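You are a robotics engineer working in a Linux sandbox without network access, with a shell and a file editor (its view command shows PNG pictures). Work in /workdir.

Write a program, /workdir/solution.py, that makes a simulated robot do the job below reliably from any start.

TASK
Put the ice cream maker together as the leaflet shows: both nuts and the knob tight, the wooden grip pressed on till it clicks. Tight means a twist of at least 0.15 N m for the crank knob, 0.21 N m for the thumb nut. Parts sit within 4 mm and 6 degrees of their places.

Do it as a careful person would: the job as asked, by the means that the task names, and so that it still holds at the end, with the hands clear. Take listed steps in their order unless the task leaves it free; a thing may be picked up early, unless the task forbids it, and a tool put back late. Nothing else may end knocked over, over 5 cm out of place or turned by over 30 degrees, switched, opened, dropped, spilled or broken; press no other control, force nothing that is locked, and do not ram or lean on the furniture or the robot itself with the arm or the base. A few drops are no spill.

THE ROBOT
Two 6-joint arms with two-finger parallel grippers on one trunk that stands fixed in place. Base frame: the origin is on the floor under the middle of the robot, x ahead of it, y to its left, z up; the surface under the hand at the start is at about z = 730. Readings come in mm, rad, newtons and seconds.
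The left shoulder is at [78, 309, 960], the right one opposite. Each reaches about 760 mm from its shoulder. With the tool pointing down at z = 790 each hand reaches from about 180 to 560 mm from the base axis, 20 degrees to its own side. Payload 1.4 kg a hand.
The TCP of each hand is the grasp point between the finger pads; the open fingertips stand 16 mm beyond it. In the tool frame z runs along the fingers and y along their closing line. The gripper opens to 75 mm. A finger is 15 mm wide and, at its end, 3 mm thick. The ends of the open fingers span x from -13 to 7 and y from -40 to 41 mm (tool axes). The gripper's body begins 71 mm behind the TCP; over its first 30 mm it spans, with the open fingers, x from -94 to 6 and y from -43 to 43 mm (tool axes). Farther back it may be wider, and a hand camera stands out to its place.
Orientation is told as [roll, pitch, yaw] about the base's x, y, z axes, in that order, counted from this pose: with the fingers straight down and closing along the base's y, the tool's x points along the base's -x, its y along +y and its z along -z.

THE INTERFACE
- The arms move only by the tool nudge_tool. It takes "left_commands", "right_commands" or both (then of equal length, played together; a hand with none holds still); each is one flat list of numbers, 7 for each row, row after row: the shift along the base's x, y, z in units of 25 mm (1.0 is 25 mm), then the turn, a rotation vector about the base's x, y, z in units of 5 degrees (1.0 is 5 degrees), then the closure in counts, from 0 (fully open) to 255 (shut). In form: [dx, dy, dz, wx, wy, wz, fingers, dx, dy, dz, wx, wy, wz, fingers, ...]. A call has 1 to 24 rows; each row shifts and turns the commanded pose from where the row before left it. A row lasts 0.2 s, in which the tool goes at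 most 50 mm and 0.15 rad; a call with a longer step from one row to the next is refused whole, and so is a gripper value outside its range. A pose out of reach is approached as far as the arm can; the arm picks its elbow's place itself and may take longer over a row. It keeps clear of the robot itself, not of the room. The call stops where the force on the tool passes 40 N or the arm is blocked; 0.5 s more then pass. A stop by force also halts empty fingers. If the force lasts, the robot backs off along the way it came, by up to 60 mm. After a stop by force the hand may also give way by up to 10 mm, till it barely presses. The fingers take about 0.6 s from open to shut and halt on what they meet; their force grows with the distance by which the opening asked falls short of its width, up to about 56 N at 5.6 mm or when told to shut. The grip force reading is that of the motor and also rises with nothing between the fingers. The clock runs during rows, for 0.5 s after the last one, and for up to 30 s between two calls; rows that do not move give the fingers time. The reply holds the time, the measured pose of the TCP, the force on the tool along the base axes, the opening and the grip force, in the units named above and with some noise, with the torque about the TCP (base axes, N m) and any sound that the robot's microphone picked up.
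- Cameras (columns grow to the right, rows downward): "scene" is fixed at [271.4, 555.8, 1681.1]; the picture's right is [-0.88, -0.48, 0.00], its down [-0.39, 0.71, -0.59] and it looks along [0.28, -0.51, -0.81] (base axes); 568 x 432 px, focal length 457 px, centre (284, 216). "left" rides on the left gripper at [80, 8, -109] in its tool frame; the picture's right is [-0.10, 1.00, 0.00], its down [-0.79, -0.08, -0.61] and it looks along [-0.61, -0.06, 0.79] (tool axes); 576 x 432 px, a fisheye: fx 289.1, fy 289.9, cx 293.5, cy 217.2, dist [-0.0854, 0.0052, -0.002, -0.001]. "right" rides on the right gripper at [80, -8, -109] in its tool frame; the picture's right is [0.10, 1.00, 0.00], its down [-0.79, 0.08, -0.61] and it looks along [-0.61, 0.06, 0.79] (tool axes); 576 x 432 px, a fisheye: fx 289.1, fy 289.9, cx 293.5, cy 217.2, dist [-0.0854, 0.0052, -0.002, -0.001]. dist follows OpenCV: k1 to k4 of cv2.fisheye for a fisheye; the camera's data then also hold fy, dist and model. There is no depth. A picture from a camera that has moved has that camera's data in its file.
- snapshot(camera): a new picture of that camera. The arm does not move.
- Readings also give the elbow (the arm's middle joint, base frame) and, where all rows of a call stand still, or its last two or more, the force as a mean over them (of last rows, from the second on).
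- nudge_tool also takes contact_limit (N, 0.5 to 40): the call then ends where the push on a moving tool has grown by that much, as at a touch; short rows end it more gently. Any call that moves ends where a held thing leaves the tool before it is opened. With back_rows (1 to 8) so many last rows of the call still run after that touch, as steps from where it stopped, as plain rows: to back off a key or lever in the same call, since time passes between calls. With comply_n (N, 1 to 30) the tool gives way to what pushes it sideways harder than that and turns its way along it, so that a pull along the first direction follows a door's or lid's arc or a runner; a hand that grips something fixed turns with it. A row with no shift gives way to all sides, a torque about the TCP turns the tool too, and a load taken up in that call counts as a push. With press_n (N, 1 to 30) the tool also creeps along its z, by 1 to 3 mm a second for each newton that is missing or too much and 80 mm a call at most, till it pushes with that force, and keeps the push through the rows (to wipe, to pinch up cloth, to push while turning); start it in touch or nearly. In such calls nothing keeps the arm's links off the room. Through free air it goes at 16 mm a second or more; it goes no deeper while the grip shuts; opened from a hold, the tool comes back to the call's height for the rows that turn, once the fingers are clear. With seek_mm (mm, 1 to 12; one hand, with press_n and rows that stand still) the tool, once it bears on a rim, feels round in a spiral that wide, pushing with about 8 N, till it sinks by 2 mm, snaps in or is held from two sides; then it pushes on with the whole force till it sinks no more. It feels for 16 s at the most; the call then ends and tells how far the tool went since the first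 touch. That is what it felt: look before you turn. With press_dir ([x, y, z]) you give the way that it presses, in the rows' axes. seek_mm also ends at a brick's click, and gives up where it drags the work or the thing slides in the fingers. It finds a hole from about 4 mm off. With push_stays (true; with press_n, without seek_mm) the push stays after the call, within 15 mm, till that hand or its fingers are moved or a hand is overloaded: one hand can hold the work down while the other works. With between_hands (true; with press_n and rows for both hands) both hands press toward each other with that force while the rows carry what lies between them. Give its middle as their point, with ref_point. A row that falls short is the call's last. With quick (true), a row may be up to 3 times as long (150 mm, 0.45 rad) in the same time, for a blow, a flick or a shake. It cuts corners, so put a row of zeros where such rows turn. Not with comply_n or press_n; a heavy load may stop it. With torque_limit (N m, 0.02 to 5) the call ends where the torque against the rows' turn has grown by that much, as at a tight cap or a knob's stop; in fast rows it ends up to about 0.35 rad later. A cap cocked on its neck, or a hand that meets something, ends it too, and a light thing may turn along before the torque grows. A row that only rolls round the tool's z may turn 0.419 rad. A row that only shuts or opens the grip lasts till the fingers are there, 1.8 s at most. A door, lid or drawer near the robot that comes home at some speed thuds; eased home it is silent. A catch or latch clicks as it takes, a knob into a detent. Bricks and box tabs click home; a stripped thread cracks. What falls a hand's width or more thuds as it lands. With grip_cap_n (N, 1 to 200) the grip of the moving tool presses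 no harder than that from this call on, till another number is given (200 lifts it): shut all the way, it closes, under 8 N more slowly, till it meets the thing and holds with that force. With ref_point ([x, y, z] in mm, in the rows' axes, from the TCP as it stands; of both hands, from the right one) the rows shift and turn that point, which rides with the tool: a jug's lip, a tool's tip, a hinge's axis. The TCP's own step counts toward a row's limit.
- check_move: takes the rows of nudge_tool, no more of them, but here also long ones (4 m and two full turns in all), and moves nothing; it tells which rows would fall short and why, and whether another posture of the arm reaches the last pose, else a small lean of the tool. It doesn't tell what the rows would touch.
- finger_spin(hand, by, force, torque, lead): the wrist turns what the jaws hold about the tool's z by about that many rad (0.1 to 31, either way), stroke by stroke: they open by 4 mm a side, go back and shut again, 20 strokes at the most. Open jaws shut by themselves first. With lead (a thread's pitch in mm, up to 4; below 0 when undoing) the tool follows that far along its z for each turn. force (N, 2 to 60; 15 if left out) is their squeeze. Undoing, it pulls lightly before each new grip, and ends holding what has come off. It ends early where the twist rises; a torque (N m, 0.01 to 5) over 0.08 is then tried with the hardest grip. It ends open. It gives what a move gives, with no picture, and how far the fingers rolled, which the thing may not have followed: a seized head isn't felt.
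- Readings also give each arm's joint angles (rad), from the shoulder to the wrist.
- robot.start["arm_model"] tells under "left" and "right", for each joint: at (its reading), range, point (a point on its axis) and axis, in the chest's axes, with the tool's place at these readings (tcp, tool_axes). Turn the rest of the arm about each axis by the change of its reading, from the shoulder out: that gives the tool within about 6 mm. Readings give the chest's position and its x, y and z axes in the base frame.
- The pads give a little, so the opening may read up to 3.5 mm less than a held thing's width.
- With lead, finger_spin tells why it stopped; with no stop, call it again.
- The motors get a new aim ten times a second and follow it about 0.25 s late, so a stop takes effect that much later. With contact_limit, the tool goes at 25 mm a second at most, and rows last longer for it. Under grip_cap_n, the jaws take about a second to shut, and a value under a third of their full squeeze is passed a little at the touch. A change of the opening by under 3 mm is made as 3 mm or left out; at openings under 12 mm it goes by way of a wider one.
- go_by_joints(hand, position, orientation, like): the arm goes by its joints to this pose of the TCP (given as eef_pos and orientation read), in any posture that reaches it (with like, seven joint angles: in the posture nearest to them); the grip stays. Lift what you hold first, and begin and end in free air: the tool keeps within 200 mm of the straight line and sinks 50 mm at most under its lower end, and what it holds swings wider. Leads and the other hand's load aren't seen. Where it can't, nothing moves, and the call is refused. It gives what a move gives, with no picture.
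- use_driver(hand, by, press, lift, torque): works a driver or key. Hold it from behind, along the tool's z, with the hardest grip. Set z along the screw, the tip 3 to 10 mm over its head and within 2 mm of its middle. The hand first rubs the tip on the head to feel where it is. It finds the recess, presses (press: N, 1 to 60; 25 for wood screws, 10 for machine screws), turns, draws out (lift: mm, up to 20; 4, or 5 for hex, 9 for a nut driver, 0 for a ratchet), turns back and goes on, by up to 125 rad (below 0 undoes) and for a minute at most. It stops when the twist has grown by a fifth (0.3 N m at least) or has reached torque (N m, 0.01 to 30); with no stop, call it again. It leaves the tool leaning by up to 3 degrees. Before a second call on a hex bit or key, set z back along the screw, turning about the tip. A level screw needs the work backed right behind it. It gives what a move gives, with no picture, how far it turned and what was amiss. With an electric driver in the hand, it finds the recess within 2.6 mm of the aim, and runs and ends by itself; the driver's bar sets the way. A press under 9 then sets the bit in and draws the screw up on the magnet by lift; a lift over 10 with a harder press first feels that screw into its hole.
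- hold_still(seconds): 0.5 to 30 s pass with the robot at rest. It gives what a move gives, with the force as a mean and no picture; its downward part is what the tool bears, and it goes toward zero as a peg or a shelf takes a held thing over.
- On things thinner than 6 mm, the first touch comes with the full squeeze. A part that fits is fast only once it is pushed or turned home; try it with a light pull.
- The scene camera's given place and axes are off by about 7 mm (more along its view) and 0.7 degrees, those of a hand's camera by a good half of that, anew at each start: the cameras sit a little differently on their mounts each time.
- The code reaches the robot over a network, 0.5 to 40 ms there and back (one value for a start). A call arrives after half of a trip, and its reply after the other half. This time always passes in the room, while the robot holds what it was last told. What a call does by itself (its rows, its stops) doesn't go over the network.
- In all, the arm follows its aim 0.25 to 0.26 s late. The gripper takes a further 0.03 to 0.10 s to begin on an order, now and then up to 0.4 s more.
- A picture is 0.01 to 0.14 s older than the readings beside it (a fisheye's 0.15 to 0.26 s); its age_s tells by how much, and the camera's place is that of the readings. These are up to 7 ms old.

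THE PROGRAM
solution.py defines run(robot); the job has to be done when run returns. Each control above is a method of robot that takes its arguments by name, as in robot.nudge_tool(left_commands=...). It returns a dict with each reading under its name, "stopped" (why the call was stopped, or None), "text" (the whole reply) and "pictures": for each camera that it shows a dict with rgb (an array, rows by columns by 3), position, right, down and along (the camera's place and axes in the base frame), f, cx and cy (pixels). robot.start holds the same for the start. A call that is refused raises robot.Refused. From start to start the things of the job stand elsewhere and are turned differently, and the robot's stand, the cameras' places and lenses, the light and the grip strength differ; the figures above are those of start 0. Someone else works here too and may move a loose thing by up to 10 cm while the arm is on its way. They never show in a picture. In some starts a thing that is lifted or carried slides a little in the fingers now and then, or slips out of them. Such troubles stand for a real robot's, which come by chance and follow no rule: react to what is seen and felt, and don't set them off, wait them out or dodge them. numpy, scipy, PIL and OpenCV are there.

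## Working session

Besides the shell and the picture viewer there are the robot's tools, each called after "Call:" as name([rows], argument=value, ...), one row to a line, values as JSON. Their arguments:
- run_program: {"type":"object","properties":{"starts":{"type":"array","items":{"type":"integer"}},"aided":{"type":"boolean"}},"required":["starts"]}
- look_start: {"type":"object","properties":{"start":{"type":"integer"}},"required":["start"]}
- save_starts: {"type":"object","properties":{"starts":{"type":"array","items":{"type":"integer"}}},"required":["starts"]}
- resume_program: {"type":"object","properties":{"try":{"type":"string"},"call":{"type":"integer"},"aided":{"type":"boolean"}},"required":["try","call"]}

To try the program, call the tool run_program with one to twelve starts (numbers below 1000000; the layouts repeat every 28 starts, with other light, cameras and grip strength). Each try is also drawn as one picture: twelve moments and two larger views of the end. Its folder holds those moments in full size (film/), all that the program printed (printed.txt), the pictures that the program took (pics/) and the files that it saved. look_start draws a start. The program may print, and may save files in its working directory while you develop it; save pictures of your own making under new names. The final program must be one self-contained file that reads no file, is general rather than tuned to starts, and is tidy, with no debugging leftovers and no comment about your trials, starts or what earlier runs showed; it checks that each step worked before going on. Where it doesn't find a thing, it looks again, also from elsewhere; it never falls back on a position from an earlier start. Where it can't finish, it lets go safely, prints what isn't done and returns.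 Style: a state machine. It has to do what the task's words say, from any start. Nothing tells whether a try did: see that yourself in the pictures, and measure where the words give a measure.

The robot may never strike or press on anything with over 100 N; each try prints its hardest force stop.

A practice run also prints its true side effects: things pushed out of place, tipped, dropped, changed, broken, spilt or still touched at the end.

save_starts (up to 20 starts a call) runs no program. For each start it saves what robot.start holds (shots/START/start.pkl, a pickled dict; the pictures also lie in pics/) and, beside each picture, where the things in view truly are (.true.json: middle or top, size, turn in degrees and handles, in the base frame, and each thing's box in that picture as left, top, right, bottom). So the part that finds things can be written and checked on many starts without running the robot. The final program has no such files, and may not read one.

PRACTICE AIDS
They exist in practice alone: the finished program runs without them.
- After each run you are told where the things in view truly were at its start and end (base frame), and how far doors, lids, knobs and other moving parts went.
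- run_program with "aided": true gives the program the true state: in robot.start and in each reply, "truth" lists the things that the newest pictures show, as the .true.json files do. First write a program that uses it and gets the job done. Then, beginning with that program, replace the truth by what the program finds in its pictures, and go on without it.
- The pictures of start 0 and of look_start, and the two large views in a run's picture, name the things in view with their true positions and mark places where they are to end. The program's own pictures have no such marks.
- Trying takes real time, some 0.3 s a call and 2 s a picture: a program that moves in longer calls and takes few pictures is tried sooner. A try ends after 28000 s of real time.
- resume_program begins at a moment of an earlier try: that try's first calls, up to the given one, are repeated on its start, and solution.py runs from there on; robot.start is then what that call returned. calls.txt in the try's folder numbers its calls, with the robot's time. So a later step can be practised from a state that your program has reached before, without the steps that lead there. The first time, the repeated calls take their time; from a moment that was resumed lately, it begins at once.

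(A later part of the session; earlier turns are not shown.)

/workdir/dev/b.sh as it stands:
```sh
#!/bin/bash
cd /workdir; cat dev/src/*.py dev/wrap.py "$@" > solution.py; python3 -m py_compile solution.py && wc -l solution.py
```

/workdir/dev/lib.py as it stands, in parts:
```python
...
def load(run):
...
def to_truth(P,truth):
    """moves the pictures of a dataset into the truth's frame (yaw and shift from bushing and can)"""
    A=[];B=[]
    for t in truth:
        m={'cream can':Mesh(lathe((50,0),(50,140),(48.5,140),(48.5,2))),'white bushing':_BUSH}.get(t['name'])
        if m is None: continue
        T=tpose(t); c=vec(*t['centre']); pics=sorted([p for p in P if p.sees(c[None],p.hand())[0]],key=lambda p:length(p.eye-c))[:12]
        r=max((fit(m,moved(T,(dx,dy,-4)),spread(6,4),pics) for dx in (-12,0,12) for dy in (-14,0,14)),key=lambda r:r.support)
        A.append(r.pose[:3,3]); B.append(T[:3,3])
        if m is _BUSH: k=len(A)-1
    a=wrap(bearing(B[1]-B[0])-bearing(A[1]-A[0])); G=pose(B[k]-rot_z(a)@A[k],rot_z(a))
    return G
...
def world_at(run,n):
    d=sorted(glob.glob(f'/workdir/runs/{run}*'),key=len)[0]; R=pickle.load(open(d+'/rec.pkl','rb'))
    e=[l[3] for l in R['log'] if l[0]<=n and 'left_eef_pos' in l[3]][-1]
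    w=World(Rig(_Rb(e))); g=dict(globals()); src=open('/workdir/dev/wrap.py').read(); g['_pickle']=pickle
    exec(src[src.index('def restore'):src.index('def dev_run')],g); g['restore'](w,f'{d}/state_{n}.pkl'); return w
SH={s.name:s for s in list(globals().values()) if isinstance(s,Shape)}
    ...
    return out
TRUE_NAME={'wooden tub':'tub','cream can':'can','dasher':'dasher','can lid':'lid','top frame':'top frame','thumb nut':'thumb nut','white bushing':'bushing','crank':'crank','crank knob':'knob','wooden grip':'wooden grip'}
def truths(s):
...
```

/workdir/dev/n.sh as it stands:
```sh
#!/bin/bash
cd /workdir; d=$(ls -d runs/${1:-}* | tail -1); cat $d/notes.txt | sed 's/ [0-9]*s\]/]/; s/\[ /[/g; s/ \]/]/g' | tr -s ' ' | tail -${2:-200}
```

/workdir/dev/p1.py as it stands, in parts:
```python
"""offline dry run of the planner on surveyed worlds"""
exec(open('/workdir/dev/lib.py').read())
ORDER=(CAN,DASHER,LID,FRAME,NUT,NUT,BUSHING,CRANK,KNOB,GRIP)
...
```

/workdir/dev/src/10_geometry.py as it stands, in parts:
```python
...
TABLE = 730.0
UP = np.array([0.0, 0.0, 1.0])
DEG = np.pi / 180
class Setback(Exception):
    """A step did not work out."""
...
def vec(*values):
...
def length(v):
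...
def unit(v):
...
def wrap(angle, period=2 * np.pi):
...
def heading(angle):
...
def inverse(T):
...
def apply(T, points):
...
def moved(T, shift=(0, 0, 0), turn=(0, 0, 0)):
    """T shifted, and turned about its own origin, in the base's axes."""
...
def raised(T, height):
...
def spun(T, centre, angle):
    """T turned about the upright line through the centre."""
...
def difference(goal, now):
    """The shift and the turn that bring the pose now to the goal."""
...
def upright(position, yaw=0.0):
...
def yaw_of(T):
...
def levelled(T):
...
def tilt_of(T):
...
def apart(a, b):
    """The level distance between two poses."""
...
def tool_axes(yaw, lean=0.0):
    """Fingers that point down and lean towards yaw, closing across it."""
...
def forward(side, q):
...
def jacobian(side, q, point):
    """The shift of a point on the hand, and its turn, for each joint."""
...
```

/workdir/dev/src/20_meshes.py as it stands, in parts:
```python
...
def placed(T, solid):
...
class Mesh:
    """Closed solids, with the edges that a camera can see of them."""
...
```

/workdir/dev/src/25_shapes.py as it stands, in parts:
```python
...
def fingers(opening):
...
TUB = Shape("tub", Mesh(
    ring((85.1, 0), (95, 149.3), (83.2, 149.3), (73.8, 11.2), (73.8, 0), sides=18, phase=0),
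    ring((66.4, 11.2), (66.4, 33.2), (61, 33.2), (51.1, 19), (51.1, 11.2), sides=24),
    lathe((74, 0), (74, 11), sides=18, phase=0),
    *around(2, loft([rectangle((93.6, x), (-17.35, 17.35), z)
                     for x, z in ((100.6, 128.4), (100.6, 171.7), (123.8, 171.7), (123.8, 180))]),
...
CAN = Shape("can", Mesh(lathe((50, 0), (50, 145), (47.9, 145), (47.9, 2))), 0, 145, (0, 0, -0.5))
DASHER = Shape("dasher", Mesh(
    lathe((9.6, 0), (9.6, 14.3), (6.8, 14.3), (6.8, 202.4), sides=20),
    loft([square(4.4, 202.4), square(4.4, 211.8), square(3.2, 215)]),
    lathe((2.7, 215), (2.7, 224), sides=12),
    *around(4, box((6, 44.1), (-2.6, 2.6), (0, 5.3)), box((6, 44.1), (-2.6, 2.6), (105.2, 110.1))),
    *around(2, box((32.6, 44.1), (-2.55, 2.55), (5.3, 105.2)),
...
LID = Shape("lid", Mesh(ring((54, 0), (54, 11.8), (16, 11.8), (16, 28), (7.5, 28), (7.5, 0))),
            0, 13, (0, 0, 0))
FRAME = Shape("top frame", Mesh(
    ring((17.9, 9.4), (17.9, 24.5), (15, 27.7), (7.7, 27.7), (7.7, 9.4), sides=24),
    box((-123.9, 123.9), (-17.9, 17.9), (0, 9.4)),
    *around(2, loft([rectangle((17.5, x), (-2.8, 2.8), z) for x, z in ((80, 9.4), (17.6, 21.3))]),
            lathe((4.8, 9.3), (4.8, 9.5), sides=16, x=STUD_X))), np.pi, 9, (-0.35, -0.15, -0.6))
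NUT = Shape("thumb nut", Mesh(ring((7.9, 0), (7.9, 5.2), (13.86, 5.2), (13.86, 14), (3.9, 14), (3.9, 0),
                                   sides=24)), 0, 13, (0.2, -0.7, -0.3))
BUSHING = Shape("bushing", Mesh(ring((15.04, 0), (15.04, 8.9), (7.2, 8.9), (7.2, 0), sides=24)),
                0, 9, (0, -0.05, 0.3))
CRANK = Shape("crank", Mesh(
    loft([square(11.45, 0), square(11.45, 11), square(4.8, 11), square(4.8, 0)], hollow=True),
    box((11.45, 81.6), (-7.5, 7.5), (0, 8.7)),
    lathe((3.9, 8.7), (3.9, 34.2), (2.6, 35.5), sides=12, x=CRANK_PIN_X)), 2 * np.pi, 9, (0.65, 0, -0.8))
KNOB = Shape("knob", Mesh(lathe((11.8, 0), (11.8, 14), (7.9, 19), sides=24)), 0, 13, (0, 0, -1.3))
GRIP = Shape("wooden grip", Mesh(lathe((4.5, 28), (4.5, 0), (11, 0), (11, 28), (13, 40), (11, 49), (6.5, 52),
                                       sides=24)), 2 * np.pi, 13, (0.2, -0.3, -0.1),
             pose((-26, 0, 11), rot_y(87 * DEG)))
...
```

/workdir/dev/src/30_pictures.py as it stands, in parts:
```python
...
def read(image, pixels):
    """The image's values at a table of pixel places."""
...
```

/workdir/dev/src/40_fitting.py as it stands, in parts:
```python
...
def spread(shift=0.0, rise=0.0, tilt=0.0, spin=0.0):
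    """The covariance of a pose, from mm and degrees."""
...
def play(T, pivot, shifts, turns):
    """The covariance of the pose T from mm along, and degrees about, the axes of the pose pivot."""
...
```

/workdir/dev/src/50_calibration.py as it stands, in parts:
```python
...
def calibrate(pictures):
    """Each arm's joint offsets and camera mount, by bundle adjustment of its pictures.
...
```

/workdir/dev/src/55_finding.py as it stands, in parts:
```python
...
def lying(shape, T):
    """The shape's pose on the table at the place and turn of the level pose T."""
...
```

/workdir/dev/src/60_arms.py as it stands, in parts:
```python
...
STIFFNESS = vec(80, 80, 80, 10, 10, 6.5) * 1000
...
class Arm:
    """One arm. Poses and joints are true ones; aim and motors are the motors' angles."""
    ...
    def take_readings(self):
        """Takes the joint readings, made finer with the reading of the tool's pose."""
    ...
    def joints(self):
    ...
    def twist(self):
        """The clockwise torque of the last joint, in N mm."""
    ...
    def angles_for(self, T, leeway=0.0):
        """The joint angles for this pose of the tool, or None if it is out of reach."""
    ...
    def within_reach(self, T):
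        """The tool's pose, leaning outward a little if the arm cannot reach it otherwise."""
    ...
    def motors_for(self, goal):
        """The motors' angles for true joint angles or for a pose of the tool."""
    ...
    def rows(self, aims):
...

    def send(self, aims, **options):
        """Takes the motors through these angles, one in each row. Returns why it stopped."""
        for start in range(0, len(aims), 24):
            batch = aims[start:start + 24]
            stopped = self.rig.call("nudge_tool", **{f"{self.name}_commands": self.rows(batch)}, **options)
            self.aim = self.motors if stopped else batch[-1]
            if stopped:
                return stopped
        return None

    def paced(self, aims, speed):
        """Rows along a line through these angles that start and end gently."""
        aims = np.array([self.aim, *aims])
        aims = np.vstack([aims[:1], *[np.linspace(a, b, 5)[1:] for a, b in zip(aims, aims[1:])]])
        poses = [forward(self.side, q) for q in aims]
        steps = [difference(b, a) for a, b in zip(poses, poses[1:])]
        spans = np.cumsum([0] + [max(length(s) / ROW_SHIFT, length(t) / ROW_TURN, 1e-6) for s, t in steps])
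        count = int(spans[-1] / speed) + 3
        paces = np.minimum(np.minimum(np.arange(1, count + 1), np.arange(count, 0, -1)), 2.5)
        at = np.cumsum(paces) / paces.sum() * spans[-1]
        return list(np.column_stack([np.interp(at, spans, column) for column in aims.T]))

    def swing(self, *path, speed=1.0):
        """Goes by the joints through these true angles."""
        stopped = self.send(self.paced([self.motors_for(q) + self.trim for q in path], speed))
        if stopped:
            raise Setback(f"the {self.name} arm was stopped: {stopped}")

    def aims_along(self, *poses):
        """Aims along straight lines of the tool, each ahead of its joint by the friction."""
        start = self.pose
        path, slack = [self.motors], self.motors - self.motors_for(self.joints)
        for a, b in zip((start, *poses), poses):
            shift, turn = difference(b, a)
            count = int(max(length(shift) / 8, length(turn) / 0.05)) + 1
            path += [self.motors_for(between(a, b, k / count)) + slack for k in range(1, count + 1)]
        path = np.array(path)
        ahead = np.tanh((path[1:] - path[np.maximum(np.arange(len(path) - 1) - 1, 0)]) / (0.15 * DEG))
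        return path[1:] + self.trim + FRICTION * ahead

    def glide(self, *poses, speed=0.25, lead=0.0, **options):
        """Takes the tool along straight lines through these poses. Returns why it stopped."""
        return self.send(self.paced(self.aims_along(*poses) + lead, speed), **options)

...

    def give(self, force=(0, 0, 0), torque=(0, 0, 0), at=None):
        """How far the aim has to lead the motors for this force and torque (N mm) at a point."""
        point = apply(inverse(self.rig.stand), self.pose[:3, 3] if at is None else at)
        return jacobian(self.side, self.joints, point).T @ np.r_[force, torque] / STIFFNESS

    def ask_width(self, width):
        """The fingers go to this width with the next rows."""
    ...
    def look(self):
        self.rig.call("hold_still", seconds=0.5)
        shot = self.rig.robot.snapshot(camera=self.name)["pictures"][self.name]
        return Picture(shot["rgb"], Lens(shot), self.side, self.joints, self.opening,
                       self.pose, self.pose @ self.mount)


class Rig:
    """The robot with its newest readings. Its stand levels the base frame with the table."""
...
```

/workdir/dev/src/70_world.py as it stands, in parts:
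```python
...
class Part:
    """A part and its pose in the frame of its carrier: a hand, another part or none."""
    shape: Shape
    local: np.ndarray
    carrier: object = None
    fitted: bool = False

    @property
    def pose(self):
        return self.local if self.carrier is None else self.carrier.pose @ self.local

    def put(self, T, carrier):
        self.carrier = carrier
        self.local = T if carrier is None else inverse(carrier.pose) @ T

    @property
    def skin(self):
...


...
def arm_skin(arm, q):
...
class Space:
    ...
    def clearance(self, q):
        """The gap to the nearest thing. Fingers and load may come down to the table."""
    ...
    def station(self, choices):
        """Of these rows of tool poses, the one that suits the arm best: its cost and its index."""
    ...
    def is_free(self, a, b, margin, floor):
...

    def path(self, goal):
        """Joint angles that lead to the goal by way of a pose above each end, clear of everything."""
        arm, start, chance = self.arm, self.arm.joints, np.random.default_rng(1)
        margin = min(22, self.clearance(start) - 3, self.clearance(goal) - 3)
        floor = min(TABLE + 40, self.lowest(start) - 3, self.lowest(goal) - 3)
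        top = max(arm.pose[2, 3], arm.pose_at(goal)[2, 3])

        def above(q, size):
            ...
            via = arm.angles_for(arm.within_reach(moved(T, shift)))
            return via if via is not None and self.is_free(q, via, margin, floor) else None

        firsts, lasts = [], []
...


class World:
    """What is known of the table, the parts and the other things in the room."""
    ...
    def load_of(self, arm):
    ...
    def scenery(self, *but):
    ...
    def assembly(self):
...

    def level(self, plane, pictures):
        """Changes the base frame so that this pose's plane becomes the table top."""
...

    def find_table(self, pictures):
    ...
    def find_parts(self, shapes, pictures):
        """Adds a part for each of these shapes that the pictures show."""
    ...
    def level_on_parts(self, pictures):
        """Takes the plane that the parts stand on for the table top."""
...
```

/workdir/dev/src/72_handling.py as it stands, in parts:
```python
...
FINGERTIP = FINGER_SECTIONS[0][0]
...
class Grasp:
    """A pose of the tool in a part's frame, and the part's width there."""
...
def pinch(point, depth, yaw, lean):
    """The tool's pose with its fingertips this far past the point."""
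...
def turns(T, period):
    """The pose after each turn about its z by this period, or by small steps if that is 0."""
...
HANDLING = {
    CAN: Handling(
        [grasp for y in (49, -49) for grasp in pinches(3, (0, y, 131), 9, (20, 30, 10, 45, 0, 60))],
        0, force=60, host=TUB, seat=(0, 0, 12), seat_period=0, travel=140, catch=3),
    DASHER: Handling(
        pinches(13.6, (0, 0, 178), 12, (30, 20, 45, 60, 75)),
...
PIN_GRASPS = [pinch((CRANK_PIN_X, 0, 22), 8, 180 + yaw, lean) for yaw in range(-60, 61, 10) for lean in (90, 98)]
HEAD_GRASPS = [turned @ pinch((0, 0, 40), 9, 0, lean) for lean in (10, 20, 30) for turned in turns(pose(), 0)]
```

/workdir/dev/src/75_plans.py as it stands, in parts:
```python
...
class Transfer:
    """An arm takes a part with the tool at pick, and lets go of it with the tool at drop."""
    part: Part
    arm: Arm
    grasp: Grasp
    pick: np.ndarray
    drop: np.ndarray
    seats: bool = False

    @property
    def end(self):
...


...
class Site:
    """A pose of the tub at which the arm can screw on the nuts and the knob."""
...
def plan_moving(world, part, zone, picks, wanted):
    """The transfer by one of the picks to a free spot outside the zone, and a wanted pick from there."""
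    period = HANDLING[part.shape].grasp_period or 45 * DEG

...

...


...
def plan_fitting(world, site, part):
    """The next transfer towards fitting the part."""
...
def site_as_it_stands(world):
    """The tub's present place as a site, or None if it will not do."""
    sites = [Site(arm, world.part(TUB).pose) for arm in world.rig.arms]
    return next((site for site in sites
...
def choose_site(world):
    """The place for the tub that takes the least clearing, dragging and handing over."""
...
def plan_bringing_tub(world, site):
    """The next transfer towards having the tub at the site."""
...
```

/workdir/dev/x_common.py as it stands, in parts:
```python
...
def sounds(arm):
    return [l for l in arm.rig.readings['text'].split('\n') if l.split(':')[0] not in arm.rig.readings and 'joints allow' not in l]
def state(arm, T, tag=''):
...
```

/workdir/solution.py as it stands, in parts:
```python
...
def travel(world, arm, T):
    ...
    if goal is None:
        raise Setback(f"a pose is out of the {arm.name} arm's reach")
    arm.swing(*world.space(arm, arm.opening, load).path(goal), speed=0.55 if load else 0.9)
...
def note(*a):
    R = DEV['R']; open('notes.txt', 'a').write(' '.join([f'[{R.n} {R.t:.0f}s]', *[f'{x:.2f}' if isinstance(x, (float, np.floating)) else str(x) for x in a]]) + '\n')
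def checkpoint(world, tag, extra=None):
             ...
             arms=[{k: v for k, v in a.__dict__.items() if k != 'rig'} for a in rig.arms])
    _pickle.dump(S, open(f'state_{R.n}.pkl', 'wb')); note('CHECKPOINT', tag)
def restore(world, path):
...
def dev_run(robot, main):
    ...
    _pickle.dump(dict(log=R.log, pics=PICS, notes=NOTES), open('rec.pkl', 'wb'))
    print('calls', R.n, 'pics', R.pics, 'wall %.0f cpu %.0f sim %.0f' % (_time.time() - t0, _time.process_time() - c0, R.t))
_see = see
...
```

```bash
cd /workdir; python3 - <<'E'
f='/workdir/dev/src/60_arms.py'; s=open(f).read()
a=s.index('    def send(self, aims'); b=s.index('    def paced(')
s=s[:a]+'''    def send(self, aims, **options):
        """Takes the motors through these angles, one in each row."""
        for start in range(0, len(aims), 24):
            batch = aims[start:start + 24]
            stopped = self.rig.call("nudge_tool", **{f"{self.name}_commands": self.rows(batch)}, **options)
            self.aim = self.motors if stopped else batch[-1]
            if stopped:
                raise Setback(f"the {self.name} arm was stopped: {stopped}")

'''+s[b:]
a=s.index('    def swing('); b=s.index('    def aims_along(')
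s=s[:a]+'''    def swing(self, *path, speed=1.0):
        """Goes by the joints through these true angles."""
        self.send(self.paced([self.motors_for(q) + self.trim for q in path], speed))

'''+s[b:]
a=s.index('    def glide('); b=s.index('    def give(')
s=s[:a]+'''    def glide(self, *poses, speed=0.25, lead=0.0):
        """Takes the tool along straight lines through these poses."""
        self.send(self.paced(self.aims_along(*poses) + lead, speed))

    def push(self, force):
        """Adds this force to what the tool bears on."""
        self.send(self.paced([self.aim + self.give(force)], 0.25))

    def relax(self):
        """Stops pushing."""
        self.trim = np.zeros(6)
        self.send(self.paced([self.motors], 0.25))

    def settle(self, T, within, tries=4, speed=0.25):
        """Takes the tool to this pose through free air, and corrects till it is this near."""
        for _ in range(tries):
            self.glide(T, speed=speed)
            self.trim = np.clip(self.trim + 0.5 * (self.angles_for(T, -1) - self.joints), -4 * DEG, 4 * DEG)
            shift, turn = difference(T, self.pose)
            if length(shift * (1, 1, 0.6)) < within and length(turn) < within * 0.7 * DEG:
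                return

'''+s[b:]
open(f,'w').write(s)
f='/workdir/dev/src/70_world.py'; s=open(f).read()
s=s.replace('''        margin = min(22, self.clearance(start) - 3, self.clearance(goal) - 3)
''','')
s=s.replace('''            return via if via is not None and self.is_free(q, via, margin, floor) else None
''','''            if via is None or self.clearance(via) < margin:
                return None
            return via if self.is_free(q, via, min(margin, self.clearance(q) - 3), floor) else None
''')
s=s.replace('''    def path(self, goal):''','''    def path(self, goal, margin=24):''')
s=s.replace('''    fitted: bool = False
''','''    fitted: bool = False
    lost: bool = False
''')
open(f,'w').write(s)
f='/workdir/dev/src/72_handling.py'; s=open(f).read()
s=s.replace('''HEAD_GRASPS = [turned @ pinch((0, 0, 40), 9, 0, lean) for lean in (10, 20, 30) for turned in turns(pose(), 0)]
''','''HEAD_PUSHES = [[turned @ pinch((0, 0, 52), 0, 0, lean) for turned in turns(pose(), 0)] for lean in (0, 10, 20, 30)]
''')
open(f,'w').write(s)
E
cat > dev/src/78_seeing.py <<'E'


# ------------------------------------------------------------------ seeing

def sighting(mesh, prior, doubt, picture, scenery):
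    """The mesh's pose in the picture, sought farther off if it fits poorly. None if it is not there."""
    result = fit(mesh, prior, doubt, [picture], scenery)
    if result.support < 0.55:
        wider = fit(mesh, prior, 9 * doubt, [picture], scenery)
        result = wider if wider.support > result.support + 0.08 else result
    return result.pose if result.support > 0.35 and result.count > 15 else None


def see(world, part, picture, doubt):
    """Corrects the part's pose by the picture. Returns whether that shows it."""
    T = sighting(part.shape.mesh, part.pose, doubt, picture, world.scenery(part))
    if T is not None:
        part.put(T, part.carrier)
    return T is not None


def see_on_table(world, part, picture):
    rest = part.shape.rest
    part.put(levelled(part.pose @ inverse(rest)) @ rest, None)
    if not see(world, part, picture, spread(3, 2, 0.3, 3 if part.shape.period else 0)):
        part.lost = True
        raise Setback(f"the {part.shape.name} is not where it was")


def see_in_hand(world, part, picture, size):
    pads = part.carrier.pose @ pose((0, 0, 8))
    if not see(world, part, picture, play(part.pose, pads, size * vec(1.2, 0.6, 1.2), size * vec(1, 1.5, 1))):
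        raise Setback(f"the {part.shape.name} is not seen in the fingers")


def see_assembly(world, picture, size=1.0, spin=0.5):
    """Corrects the pose of the tub with all that is in it."""
    tub, parts = world.part(TUB), world.assembly()
    mesh = Mesh(*[placed(inverse(tub.pose) @ part.pose, solid) for part in parts for solid in part.shape.mesh.solids])
    top = levelled(tub.pose @ pose(180 * UP))
    prior = top @ pose(-180 * UP)
    doubt = play(prior, top, size * vec(2.5, 2.5, 2), vec(0.4, 0.4, spin))
    T = sighting(mesh, prior, doubt, picture, world.scenery(*parts))
    if T is None:
        tub.lost = True
        raise Setback("the tub is not where it was")
    tub.put(T, None)


def see_seat(world, part, picture, size):
    """Corrects the poses of what the part is to sit on. The dasher and the crank have some play."""
    see_assembly(world, picture, size)
    if part.shape in (LID, FRAME, BUSHING, CRANK, KNOB):
        dasher = world.part(DASHER)
        see(world, dasher, picture, spread(0.3, 0.3, 0.7 if part.shape is LID else 0.15, 3))
    if part.shape is GRIP:
        see(world, world.part(CRANK), picture, spread(0.5, 0.5, 0.5, 3))
E
cat > dev/src/80_skills.py <<'E'


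# ------------------------------------------------------------------ skills

PARK = DEG * vec(-40, -20, 106, 69, 90, 0)


def room_for(world, arm, opening, but=()):
    other = world.rig.other(arm)
    return world.space(arm, opening, but, more=[arm_skin(other, other.joints)])


def travel(world, arm, goal):
    """Takes the arm to a pose of the tool or to joint angles, clear of everything."""
    q = goal if goal.ndim == 1 else arm.angles_for(arm.within_reach(goal))
    if q is None:
        raise Setback(f"a pose is out of the {arm.name} arm's reach")
    loaded = world.load_of(arm) is not None
    arm.swing(*room_for(world, arm, arm.opening if loaded else 75).path(q), speed=0.55 if loaded else 0.9)


def park(world, arm):
    if abs(arm.joints - PARK).max() > 5 * DEG:
        travel(world, arm, PARK)


def rise(arm, height):
    arm.glide(arm.within_reach(raised(arm.pose, height)), speed=0.35)


def close_on(arm, tool, width, force, what):
    """Brings the open fingers to the tool pose and shuts them on a thing of this width."""
    arm.settle(tool, 1.5)
    arm.grip(0, force)
    if abs(arm.opening + 1 - width) > 4:
        raise Setback(f"the fingers have not closed on the {what}")


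def let_go(arm, height):
    arm.relax()
    arm.grip(arm.opening + 18)
    rise(arm, height)
    arm.grip(75)


def take(world, transfer):
    """Takes a part up from the table, and sees how it sits in the fingers."""
    part, arm, grasp = transfer.part, transfer.arm, transfer.grasp
    handling, hold = HANDLING[part.shape], inverse(part.pose) @ transfer.pick
    arm.ask_width(75)
    travel(world, arm, raised(transfer.pick, handling.lift))
    see_on_table(world, part, arm.look())
    arm.ask_width(grasp.opening)
    arm.settle(raised(part.pose @ hold, handling.lift - 15), 2.5, 3)
    close_on(arm, part.pose @ hold, grasp.width, handling.force, part.shape.name)
    slid = (inverse(arm.pose) @ part.pose @ hold)[:3, 3] * (1, 0, 1)
    part.put(arm.pose @ pose(slid) @ inverse(hold), arm)
    rise(arm, handling.lift)
    see_in_hand(world, part, arm.look(), 1.5)


def lower(arm, way, height, push=4.0):
    """Goes down the way, a tool pose for each height, in short legs till the load rests on something.

    Returns the height at which it rests under a light push.
    """
    foot = way(0)[2, 3]
    left = arm.pose[2, 3] - foot
    while left > height + 1:
        step = min(left - height, 8)
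        arm.glide(way(left - step), speed=0.2)
        before, left = left, arm.pose[2, 3] - foot
        if before - left < step / 2:
            break
    arm.push(-push * UP)
    return arm.pose[2, 3] - foot


def put_down(world, part, spot):
    """Stands the held part on the table."""
    arm, lift = part.carrier, HANDLING[part.shape].lift
    travel(world, arm, raised(spot @ inverse(part.local), lift))
    see_in_hand(world, part, arm.look(), 0.7)
    tool = arm.within_reach(spot @ inverse(part.local))
    arm.settle(raised(tool, 7), 2)
    if lower(arm, lambda height: raised(tool, height), -2, push=1.5) > 6:
        raise Setback(f"the {part.shape.name} does not come down on the table")
    part.put(lying(part.shape, part.pose @ inverse(part.shape.rest)), None)
    let_go(arm, lift)
    see_on_table(world, part, arm.look())


def way_to_seat(world, site, part, like):
    """For each height over its seat, the held part's pose. It is turned as nearly like this as it fits."""
    handling = HANDLING[part.shape]
    seat = min(seats_of(world, part, site), key=lambda seat: apart(seat, like))
    turn = yaw_of(like) - yaw_of(seat)
    seat = seat @ upright((0, 0, 0), turn - (wrap(turn, handling.seat_period) if handling.seat_period else 0))
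    aside = np.zeros(3)
    if part.shape in (LID, FRAME):
        aside = (apply(world.part(DASHER).pose, 208 * UP) - seat[:3, 3]) * (1, 1, 0)
    return lambda height: moved(seat, height * UP + aside * np.interp(height, (22, handling.travel - 28), (0, 1)))


# Where a part is tried in turn: shifts in units of its catch, and turns in units of its spin.
TRIES = [(np.zeros(3), 0)] * 2 + [(radius * heading(2.4 * k), (1, -1, 0, 2, -2)[k % 5])
                                  for k, radius in enumerate(np.linspace(0.8, 2.2, 14))]


def insert(world, site, part, like):
    """Sets the held part on its seat, or on the start of its thread. Where it catches, it is tried anew."""
    arm, handling = part.carrier, HANDLING[part.shape]

    def sight(size, shift=np.zeros(3), spin=0):
        picture = arm.look()
        see_in_hand(world, part, picture, 0.5)
        see_seat(world, part, picture, size)
        way = way_to_seat(world, site, part, like)
        return lambda height: moved(way(height), handling.catch * shift, handling.spin * spin * UP) @ inverse(part.local)

    height = handling.travel + 4
    arm.settle(arm.within_reach(sight(1.0)(height + 2)), 1.5)
    for shift, spin in TRIES:
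        way = sight(0.4, shift, spin)
        arm.settle(way(height), 0.7)
        left = lower(arm, way, handling.stop)
        if left < handling.stop + handling.slack:
            return
        height = min(left + 4, handling.travel + 4)
        arm.glide(way(height))
    raise Setback(f"the {part.shape.name} does not go home")


def check_in_place(world, site, part, picture):
    """Sees that a part that was let go of sits in its place."""
    see_assembly(world, picture)
    seen = see(world, part, picture, spread(1, 1.5, 1, 3 if part.shape.period else 0))
    shift, turn = difference(part.pose, way_to_seat(world, site, part, part.pose)(0))
    if not seen or length(shift) > 3.5 or length(turn[:2]) > 6 * DEG:
        raise Setback(f"the {part.shape.name} is not seen in its place")


def drag(world, transfer):
    """Pulls the tub over the table by its wall, and watches how it follows."""
    tub, arm, grasp, end = transfer.part, transfer.arm, transfer.grasp, levelled(transfer.end)
    arm.ask_width(75)
    travel(world, arm, raised(transfer.pick, 50))
    see_assembly(world, arm.look(), spin=1.5)
    arm.ask_width(grasp.opening)
    arm.settle(raised(tub.pose @ grasp.tool, 35), 2.5, 3)
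    close_on(arm, tub.pose @ grasp.tool, grasp.width, 200, "tub")
    held, pull = arm.pose, 4.0
    for _ in range(int(apart(tub.pose, end) / 20) + 12):
        start, before = levelled(tub.pose), arm.pose
        shift, turn = difference(end, start)
        stride = np.r_[shift[:2], 0, 100 * turn[2]]
        if length(stride) < 10:
            break
        share = min(1, 35 / length(stride))
        tool = moved(spun(held, start[:3, 3], share * turn[2]), share * shift * (1, 1, 0))
        if arm.angles_for(tool, 2 * DEG) is None:
            break
        drift = unit(stride * (1, 1, 1, 0.6))
        lead = arm.give(pull * drift[:3] + 3 * UP, 60 * pull * drift[3] * UP, at=apply(start, 130 * UP))
        arm.glide(tool, lead=lead)
        shift, turn = difference(arm.pose, before)
        tub.put(moved(spun(tub.pose, before[:3, 3], turn[2]), shift * (1, 1, 0)), None)
        see_assembly(world, arm.look(), 1.5, spin=3)
        gone = np.r_[(tub.pose - start)[:2, 3], 0, 100 * wrap(yaw_of(tub.pose) - yaw_of(start))] @ unit(stride)
        pull = np.clip(pull + 2.5 * (1 - gone / length(share * stride)), 3, 12)
        held = moved(held, (arm.pose - held)[:3, 3] * (1, 1, 0), difference(arm.pose, held)[1] * UP)
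    let_go(arm, 50)
    see_assembly(world, arm.look(), 1.5, spin=3)


def steady_crank(world, arm):
    """Takes the crank by its pin, so that it cannot turn along with the knob."""
    crank = world.part(CRANK)
    back = pose((0, 0, -45))
    tools = [levelled(crank.pose) @ grasp for grasp in PIN_GRASPS]
    index = room_for(world, arm, 36, but=[crank]).station([[tool @ back, tool] for tool in tools])[1]
    if index is None:
        raise Setback("the crank's pin is out of reach")
    arm.ask_width(75)
    travel(world, arm, tools[index] @ back)
    picture = arm.look()
    see_assembly(world, picture)
    see(world, crank, picture, spread(0.7, 0.7, 0.5, 3))
    arm.ask_width(36)
    close_on(arm, levelled(crank.pose) @ PIN_GRASPS[index], 7.8, 40, "crank's pin")


def free_crank(arm):
    arm.relax()
    arm.grip(36)
    arm.glide(arm.pose @ pose((0, 0, -45)))


class Screwing:
    """An upright hand that turns a part on its thread, stroke by stroke. Angles are the tool's yaw."""

    def __init__(self, world, part):
        self.world, self.part, self.arm, self.handling = world, part, part.carrier, HANDLING[part.shape]
        self.centre, self.tool = part.pose[:3, 3], self.arm.pose
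        self.opening = self.handling.grasps[0].width + 13

    def at(self, angle):
        return spun(self.tool, self.centre, angle)

    @property
    def angle(self):
        """The roll of the hand from where it began."""
        rough = self.arm.side * (self.arm.angles_for(self.tool, -1)[5] - self.arm.joints[5])
        return rough + wrap(yaw_of(self.arm.pose) - yaw_of(self.tool) - rough)

    def limit(self, way):
        """How far the hand can roll, against the clock for a way of 1 and with it for -1."""
        space, angle = room_for(self.world, self.arm, self.opening, but=self.world.assembly() + [self.part]), 0
        while abs(angle) < 4.5:
            q = self.arm.angles_for(self.at(angle + 0.07 * way), 3 * DEG)
            if q is None or space.clearance(q) < 6:
                break
            angle += 0.07 * way
        return angle

    def roll(self, end, push=0.0, speed=1.0):
        start = self.angle
        aims = self.arm.aims_along(*map(self.at, np.linspace(start, end, int(abs(end - start) / 0.1) + 2)[1:]))
        aims += [jacobian(self.arm.side, q, forward(self.arm.side, q)[:3, 3])[2] * -push / STIFFNESS for q in aims]
        self.arm.send(self.arm.paced(aims, speed))

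    def start(self):
        """Turns the part onto its thread. Returns whether a light tug leaves it there."""
        self.roll(self.limit(-1), push=3, speed=0.6)
        before = self.arm.pose
        self.arm.glide(raised(before, 6))
        return self.arm.pose[2, 3] - before[2, 3] < 3.5

    def regrip(self, angle, force):
        self.arm.relax()
        self.arm.grip(self.opening)
        self.roll(angle)
        close_on(self.arm, self.at(angle), self.handling.grasps[0].width, force, self.part.shape.name)

    def run_down(self, seat):
        """Turns the part with a light grip till it takes some twist."""
        self.centre = seat[:3, 3]
        self.tool = pose(self.centre + (FINGERTIP + 4) * UP, tool_axes(yaw_of(self.tool) + np.pi))
        first, last = self.limit(1), self.limit(-1)
        for _ in range(int(9 * 2 * np.pi / (first - last))):
            self.regrip(first, 28)
            for angle in np.linspace(first, last, int((first - last) / 1.1) + 2)[1:]:
                self.roll(angle)
                if self.arm.twist > 140 and self.tighten(last):
                    return
        raise Setback(f"the {self.part.shape.name} does not get tight")

    def tighten(self, last):
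        """Turns on in small steps with the hardest grip. Returns whether the twist was reached."""
        if self.angle < last + 40 * DEG:
            self.regrip(last + 60 * DEG, 200)
        self.arm.grip(0)
        for _ in range(12):
            self.roll(self.angle - max(self.arm.twist, 0) / STIFFNESS[5] - 3 * DEG)
            if self.arm.twist > self.handling.twist:
                return True
        self.arm.grip(0, 28)
        return False


def press_grip(world, grip):
    """Presses on the wooden grip's head with shut fingers, harder and harder till it clicks."""
    head = levelled(grip.pose)
    for pushes, arm in itertools.product(HEAD_PUSHES, world.rig.arms):
        tools = [head @ push for push in pushes]
        cost, index = world.space(arm, 0, but=[grip]).station([[raised(tool, 25), raised(tool, -5)] for tool in tools])
        if cost < 2:
            break
    else:
        raise Setback("the wooden grip's head is out of reach")
    park(world, world.rig.other(arm))
    travel(world, arm, raised(tools[index], 25))
    picture = arm.look()
    see_seat(world, grip, picture, 1.0)
    if not see(world, grip, picture, spread(2, 2, 1, 0)):
        raise Setback("the wooden grip is not seen on its pin")
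    top = apply(grip.pose, 52 * UP)
    tool = moved(tools[index], top - apply(head, 52 * UP))
    arm.grip(0, 30)
    arm.settle(raised(tool, 4), 1)
    lower(arm, lambda height: raised(tool, height), -1)
    clicked = False
    for _ in range(7):
        arm.push(-4 * UP)
        clicked = "click" in world.rig.readings["text"]
        if clicked:
            break
    arm.relax()
    rise(arm, 25)
    arm.grip(75)
    if not clicked:
        raise Setback("the wooden grip has not clicked")
    return arm
E
cat > dev/src/90_job.py <<'E'


# --------------------------------------------------------------------- job

ORDER = [CAN, DASHER, LID, FRAME, NUT, NUT, BUSHING, CRANK, KNOB, GRIP]
SURVEY = DEG * np.array([
    (-30, 12, 75, 78, 74, 28), (-38, 15, 77, 74, 60, 50), (-43, -40, 111, 74, 68, 56), (16, -11, 99, 81, 78, 29),
    (20, 7, 82, 80, 93, 23), (29, 28, 43, 81, 100, -11), (49, -33, 102, 79, 115, -38), (49, -12, 113, 49, 136, -41),
    (4, 8, 89, 69, 126, -61), (-24, 22, 55, 77, 99, -75)])


class State(Enum):
    SURVEY = auto()
    PLAN = auto()
    DRAG = auto()
    FETCH = auto()
    PUT_DOWN = auto()
    INSERT = auto()
    SCREW = auto()
    RELEASE = auto()
    PRESS = auto()
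    RECOVER = auto()
    FINISH = auto()
    END = auto()


class Job:
    """The state machine. Each state is the method of its name, which returns the next state."""

    def __init__(self, robot):
        self.rig = Rig(robot)
        self.world = World(self.rig)
        self.site = self.transfer = self.end = None

    def run(self, state=State.SURVEY):
        while state is not State.END:
            try:
                state = getattr(self, state.name.lower())()
            except Setback as setback:
                print(f"Setback: {setback}.")
                state = State.RECOVER

    def survey(self):
        pictures = []
        for arm in self.rig.arms:
            arm.swing(PARK)
        for arm in self.rig.arms:
            for q in SURVEY:
                arm.swing(q)
                pictures.append(arm.look())
            arm.swing(PARK)
        corrections, self.world.clutter = calibrate(pictures)
        for arm in self.rig.arms:
            arm.offsets, arm.mount = corrections[arm.side]
        self.world.find_table(pictures)
        self.world.find_parts([TUB, *ORDER], pictures)
        self.world.level_on_parts(pictures)
        return State.PLAN

    def plan(self):
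        world = self.world
        waiting = [part for part in world.parts if part.shape is not TUB and not part.fitted]
        if not waiting:
            return State.FINISH
        tub = world.part(TUB)
        if self.site is None or not self.site.reached or apart(self.site.pose, tub.pose) > 15:
            self.site = site_as_it_stands(world) or (self.site if self.site and not self.site.reached else choose_site(world))
        if self.site.reached:
            shape = min((part.shape for part in waiting), key=ORDER.index)
            transfers = (plan_fitting(world, self.site, part) for part in waiting if part.shape is shape)
            self.transfer = max(filter(None, transfers), key=lambda transfer: transfer.seats, default=None)
        else:
            self.transfer = plan_bringing_tub(world, self.site)
        if self.transfer is None:
            raise Setback("no way is found to go on")
        self.end = self.transfer.end
        park(world, self.rig.other(self.transfer.arm))
        return State.DRAG if self.transfer.part is tub else State.FETCH

    def drag(self):
        drag(self.world, self.transfer)
        return State.PLAN

    def fetch(self):
        take(self.world, self.transfer)
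        return State.INSERT if self.transfer.seats else State.PUT_DOWN

    def put_down(self):
        part = self.transfer.part
        put_down(self.world, part, lying(part.shape, self.end @ inverse(part.shape.rest)))
        return State.PLAN

    def insert(self):
        world, part, arm = self.world, self.transfer.part, self.transfer.arm
        handling = HANDLING[part.shape]
        travel(world, arm, raised(self.end @ inverse(part.local), handling.travel + 25))
        if part.shape is KNOB:
            steady_crank(world, self.rig.other(arm))
        insert(world, self.site, part, self.end)
        return State.SCREW if handling.twist else State.RELEASE

    def screw(self):
        part = self.transfer.part
        screwing = Screwing(self.world, part)
        if not screwing.start():
            raise Setback(f"the {part.shape.name} has not taken the thread")
        seat = way_to_seat(self.world, self.site, part, self.end)(0)
        part.put(seat, self.world.part(TUB))
        screwing.run_down(seat)
        return State.RELEASE

    def release(self):
        world, part, arm = self.world, self.transfer.part, self.transfer.arm
        height = HANDLING[part.shape].stop if part.shape is GRIP else 0
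        part.put(way_to_seat(world, self.site, part, part.pose)(height), world.part(TUB))
        let_go(arm, max(45, TABLE + 255 + FINGERTIP - arm.pose[2, 3]) if part.shape is not CAN else 50)
        if part.shape is KNOB:
            free_crank(self.rig.other(arm))
        if part.shape is GRIP:
            return State.PRESS
        check_in_place(world, self.site, part, arm.look())
        part.fitted = True
        return State.PLAN

    def press(self):
        world, grip = self.world, self.transfer.part
        arm = press_grip(world, grip)
        check_in_place(world, self.site, grip, arm.look())
        grip.fitted = True
        return State.PLAN

    def recover(self):
        return State.END

    def finish(self):
        for arm in self.rig.arms:
            park(self.world, arm)
        return State.END


def run(robot):
    Job(robot).run()
E
python3 - <<'E'
f='/workdir/dev/src/75_plans.py'; s=open(f).read()
s=s.replace('''    arm: Arm
    pose: np.ndarray


def seats_of''','''    arm: Arm
    pose: np.ndarray
    reached: bool = False


def seats_of''').replace("sites = [Site(arm, world.part(TUB).pose) for","sites = [Site(arm, world.part(TUB).pose, reached=True) for")
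open(f,'w').write(s)
E
cat > dev/wrap.py <<'E'


# ======== dev wrapper ========
import pickle as _pickle, time as _time, traceback as _tb, os as _os, builtins as _bi
np.set_printoptions(precision=2, suppress=True, linewidth=200)
class Recorder:
    def __init__(s, robot):
        s._r = robot; s.start = robot.start; s.Refused = robot.Refused; s.n = 0; s.log = []; s.truth = None; s.pics = 0; s.wall = 0; s.t = 0
    def __getattr__(s, name):
        def call(**kw):
            s.n += 1; t0 = _time.time()
            r = getattr(s._r, name)(**kw); s.wall += _time.time() - t0
            e = {k: v for k, v in r.items() if k != 'pictures'}; s.t = r.get('time', s.t)
            if name == 'snapshot':
                s.pics += 1; s.truth = r.get('truth')
                e['shot'] = {k: v for k, v in r['pictures'][kw['camera']].items() if k != 'rgb'}
            else:
                e.pop('truth', None)
                odd = [l for l in r['text'].split('\n') if l.split(':')[0] not in r and 'joints allow' not in l and l.strip()]
                if odd: note('  TEXT', *odd)
            s.log.append((s.n, name, kw, e))
            return r
        return call
PICS = []; DEV = {}
def note(*a):
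    R = DEV['R']; open('notes.txt', 'a').write(' '.join([f'[{R.n} {R.t:.0f}s]', *[f'{x:.2f}' if isinstance(x, (float, np.floating)) else str(x) for x in a]]) + '\n')
def print(*a): note('PRINT', *a)
_look = Arm.look
def _parts(w):
    ix = lambda c: None if c is None else c.name if isinstance(c, Arm) else w.parts.index(c)
    return [(p.shape.name, p.local, ix(p.carrier), p.pose) for p in w.parts]
def _logged_look(self, *a, **k):
    p = _look(self, *a, **k); R = self.rig.robot
    p.n = R.n; p.truth = R.truth
    PICS.append(dict(n=R.n, k=R.pics, side=p.side, joints=p.joints, opening=p.opening, tool=p.tool, camera=p.camera, truth=R.truth, shot=R.log[-1][3]['shot'], parts=_parts(DEV['job'].world), fits=[]))
    return p
Arm.look = _logged_look
_fit = fit
def _name(mesh): return ([s.name for s in globals().values() if isinstance(s, Shape) and s.mesh is mesh] + ['tub'])[0]
def fit(mesh, prior, doubt, pictures, scenery=()):
    r = _fit(mesh, prior, doubt, pictures, scenery)
    if len(PICS) > DEV['survey'] and len(pictures) < 4: PICS[-1]['fits'].append((_name(mesh), prior, r.pose, r.support, r.count))
    return r
_sighting = sighting
def sighting(mesh, prior, doubt, picture, scenery):
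    n = len(PICS[-1]['fits']); T = _sighting(mesh, prior, doubt, picture, scenery); F = PICS[-1]['fits'][n:]
    s, t = difference(F[-1][2] if T is None else T, prior)
    note('  see', _name(mesh), *['%.2f/%d' % f[3:] for f in F], s.round(1), (t / DEG).round(1), 'NONE' if T is None else ''); return T
_lower = lower
def lower(arm, way, height, push=4.0):
    n = DEV['R'].n; h0 = arm.pose[2, 3] - way(0)[2, 3]; left = _lower(arm, way, height, push); s, t = difference(arm.pose, way(left))
    note(' lower from %.1f to %.1f (%.1f) in' % (h0, left, height), DEV['R'].n - n, s[:2].round(1), (t / DEG).round(1)); return left
_roll = Screwing.roll
def _logged_roll(self, end, push=0.0, speed=1.0):
    _roll(self, end, push, speed); s, t = difference(self.arm.pose, self.at(self.angle))
    note('  roll %.0f at %.0f twist %.0f Tz %.2f' % (end / DEG, self.angle / DEG, self.arm.twist, self.arm.torque[2]), s.round(1), 'w', self.arm.opening)
Screwing.roll = _logged_roll
def checkpoint(job, state):
    world, rig = job.world, job.rig; R = rig.robot
    if not R.log or R.log[-1][1] == 'snapshot': rig.call('hold_still', seconds=0.5)
    t = job.transfer; own = {k: v for k, v in job.__dict__.items() if k not in ('rig', 'world', 'site', 'transfer')}
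    S = dict(n=R.n, stand=rig.stand, table=world.table, clutter=world.clutter, parts=_parts(world), flags=[(p.fitted, p.lost) for p in world.parts], state=state, own=_pickle.dumps(own) if _plain(own) else None,
             site=job.site and (job.site.arm.name, job.site.pose, job.site.reached), transfer=t and (world.parts.index(t.part), t.arm.name, (t.grasp.tool, t.grasp.width, t.grasp.cost), t.pick, t.drop, t.seats),
             arms=[{k: v for k, v in a.__dict__.items() if k != 'rig'} for a in rig.arms])
    _pickle.dump(S, open(f'state_{R.n}.pkl', 'wb')); _pickle.dump(dict(log=R.log, pics=PICS), open('rec.pkl', 'wb'))
def _plain(x):
    try: _pickle.dumps(x); return True
    except Exception: return False
def restore(world, path, job=None):
    S = _pickle.load(open(path, 'rb')); rig = world.rig; rig.robot.n = S['n']; rig.stand = S['stand']; world.table = S['table']; world.clutter = S['clutter']
    for a, d in zip(rig.arms, S['arms']): a.__dict__.update(d); a.take_readings()
    shapes = {s.name: s for s in globals().values() if isinstance(s, Shape)}
    world.parts = [Part(shapes[n], L) for n, L, c, _ in S['parts']]
    for p, (_, _, c, _) in zip(world.parts, S['parts']): p.carrier = None if c is None else world.parts[c] if isinstance(c, int) else rig.arms[c == 'right']
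    for p, f in zip(world.parts, S.get('flags', [])): p.fitted, p.lost = f
    if job and S.get('site'): job.site = Site(rig.arms[S['site'][0] == 'right'], *S['site'][1:])
    if job and S.get('transfer'): t = S['transfer']; job.transfer = Transfer(world.parts[t[0]], rig.arms[t[1] == 'right'], Grasp(*t[2]), *t[3:])
    if job and S.get('own'): job.__dict__.update(_pickle.loads(S['own']))
    return S.get('state', 'PLAN')
def _wrap_state(name):
    method = getattr(Job, name.lower())
    def wrapped(self):
        t = self.transfer
        if name != 'SURVEY' and (DEV['R'].log or name != DEV.get('first')): checkpoint(self, name)
        note(name, *(['%s %s lean %.0f' % (t.part.shape.name, t.arm.name, 180 - tilt_of(t.pick) / DEG), t.pick[:2, 3].round(), '->', t.drop[:2, 3].round()] if t and name in ('FETCH', 'DRAG') else []))
        if name == 'PLAN' and t and t.seats: truth_rel(self.world, t.part)
        if DEV.get('until') and DEV['until'](self, name): return State.END
        try: return method(self)
        except Setback: note('  at', *[f'{f.name}:{f.lineno}' for f in _tb.extract_tb(_sys.exc_info()[2])[1:]]); raise
    setattr(Job, name.lower(), wrapped)
import sys as _sys
for _s in State:
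    if _s is not State.END: _wrap_state(_s.name)
def run(robot):
    R = DEV['R'] = Recorder(robot); t0 = _time.time(); c0 = _time.process_time(); job = DEV['job'] = Job(R); DEV['survey'] = 20
    try:
        state = 'SURVEY'
        if robot.start['time'] > 1:
            state = DEV['first'] = restore(job.world, RESUME(robot.start), job); DEV['survey'] = 0
        job.run(State[DEV.get('force', state)])
    except Exception: _bi.print(_tb.format_exc()[-700:]); note(_tb.format_exc())
    _pickle.dump(dict(log=R.log, pics=PICS), open('rec.pkl', 'wb'))
    _bi.print('calls', R.n, 'wall %.0f cpu %.0f' % (_time.time() - t0, _time.process_time() - c0), 'fitted', sum(p.fitted for p in job.world.parts), *[l.split('PRINT')[1].strip()[:70] for l in open('notes.txt') if 'PRINT' in l][-4:])
def RESUME(start):
    """the saved state whose joints are those of this moment"""
    import glob
    q = np.r_[np.delete(start['left_joint angles'], 2), np.delete(start['right_joint angles'], 2)]; best = (9, None)
    for f in sorted(glob.glob(f'/workdir/runs/{DEV.get("from", "")}*/state_*.pkl')):
        S = _pickle.load(open(f, 'rb')); d = abs(np.r_[S['arms'][0]['motors'], S['arms'][1]['motors']] - q).max()
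        if d < best[0] + 1e-9: best = (d, f)
    note('RESUME', *best); return best[1]
TRUE = {'wooden tub': 100.5, 'cream can': 72.5, 'dasher': 112, 'can lid': 14, 'top frame': 14, 'thumb nut': 7, 'white bushing': 4.5, 'crank': 18, 'crank knob': 9.5, 'wooden grip': 26}
def truth_rel(world, part):
    tr = DEV['R'].truth or []; tub = [t for t in tr if t['name'] == 'wooden tub']
    if not tub: return
    T = upright((*tub[0]['centre'][:2], 730), tub[0]['yaw'] * DEG)
    for t in tr:
        c = apply(inverse(T), t['centre'])
        if t['name'] in TRUE and part.shape.name in t['name'] and length(c[:2]) < 130:
            note('   truth', t['name'], (c - (0, 0, TRUE[t['name']])).round(1), 'yaw', round(t['yaw'] - tub[0]['yaw'], 1), 'tilt', t.get('tilt'))
E
python3 - <<'E'
f='/workdir/dev/lib.py'; s=open(f).read()
s=s.replace("src[src.index('def restore'):src.index('def dev_run')]","src[src.index('def restore'):src.index('def _wrap_state')]")
open(f,'w').write(s)
E
dev/b.sh
```

```text
2202 solution.py
```

```bash
cd /workdir; sed -i 's/rough = self.arm.side \* (self.arm.angles_for(self.tool, -1)\[5\] - self.arm.joints\[5\])/rough = self.arm.side * (self.arm.joints[5] - self.arm.angles_for(self.tool, -1)[5])/' dev/src/80_skills.py; dev/b.sh; cat > dev/n.sh <<'E'
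#!/bin/bash
# n.sh run [lines] [grep -v pattern]
cd /workdir; d=$(ls -d runs/${1:-}* | awk '{print length($0), $0}' | sort -s -n -k1,1 | head -1 | cut -d' ' -f2); cat $d/notes.txt | sed 's/ [0-9]*s\]/]/; s/\[ /[/g; s/ \]/]/g' | tr -s ' ' | grep -Ev "${3:-^$}" | tail -${2:-200}
E
```

```text
2202 solution.py
```

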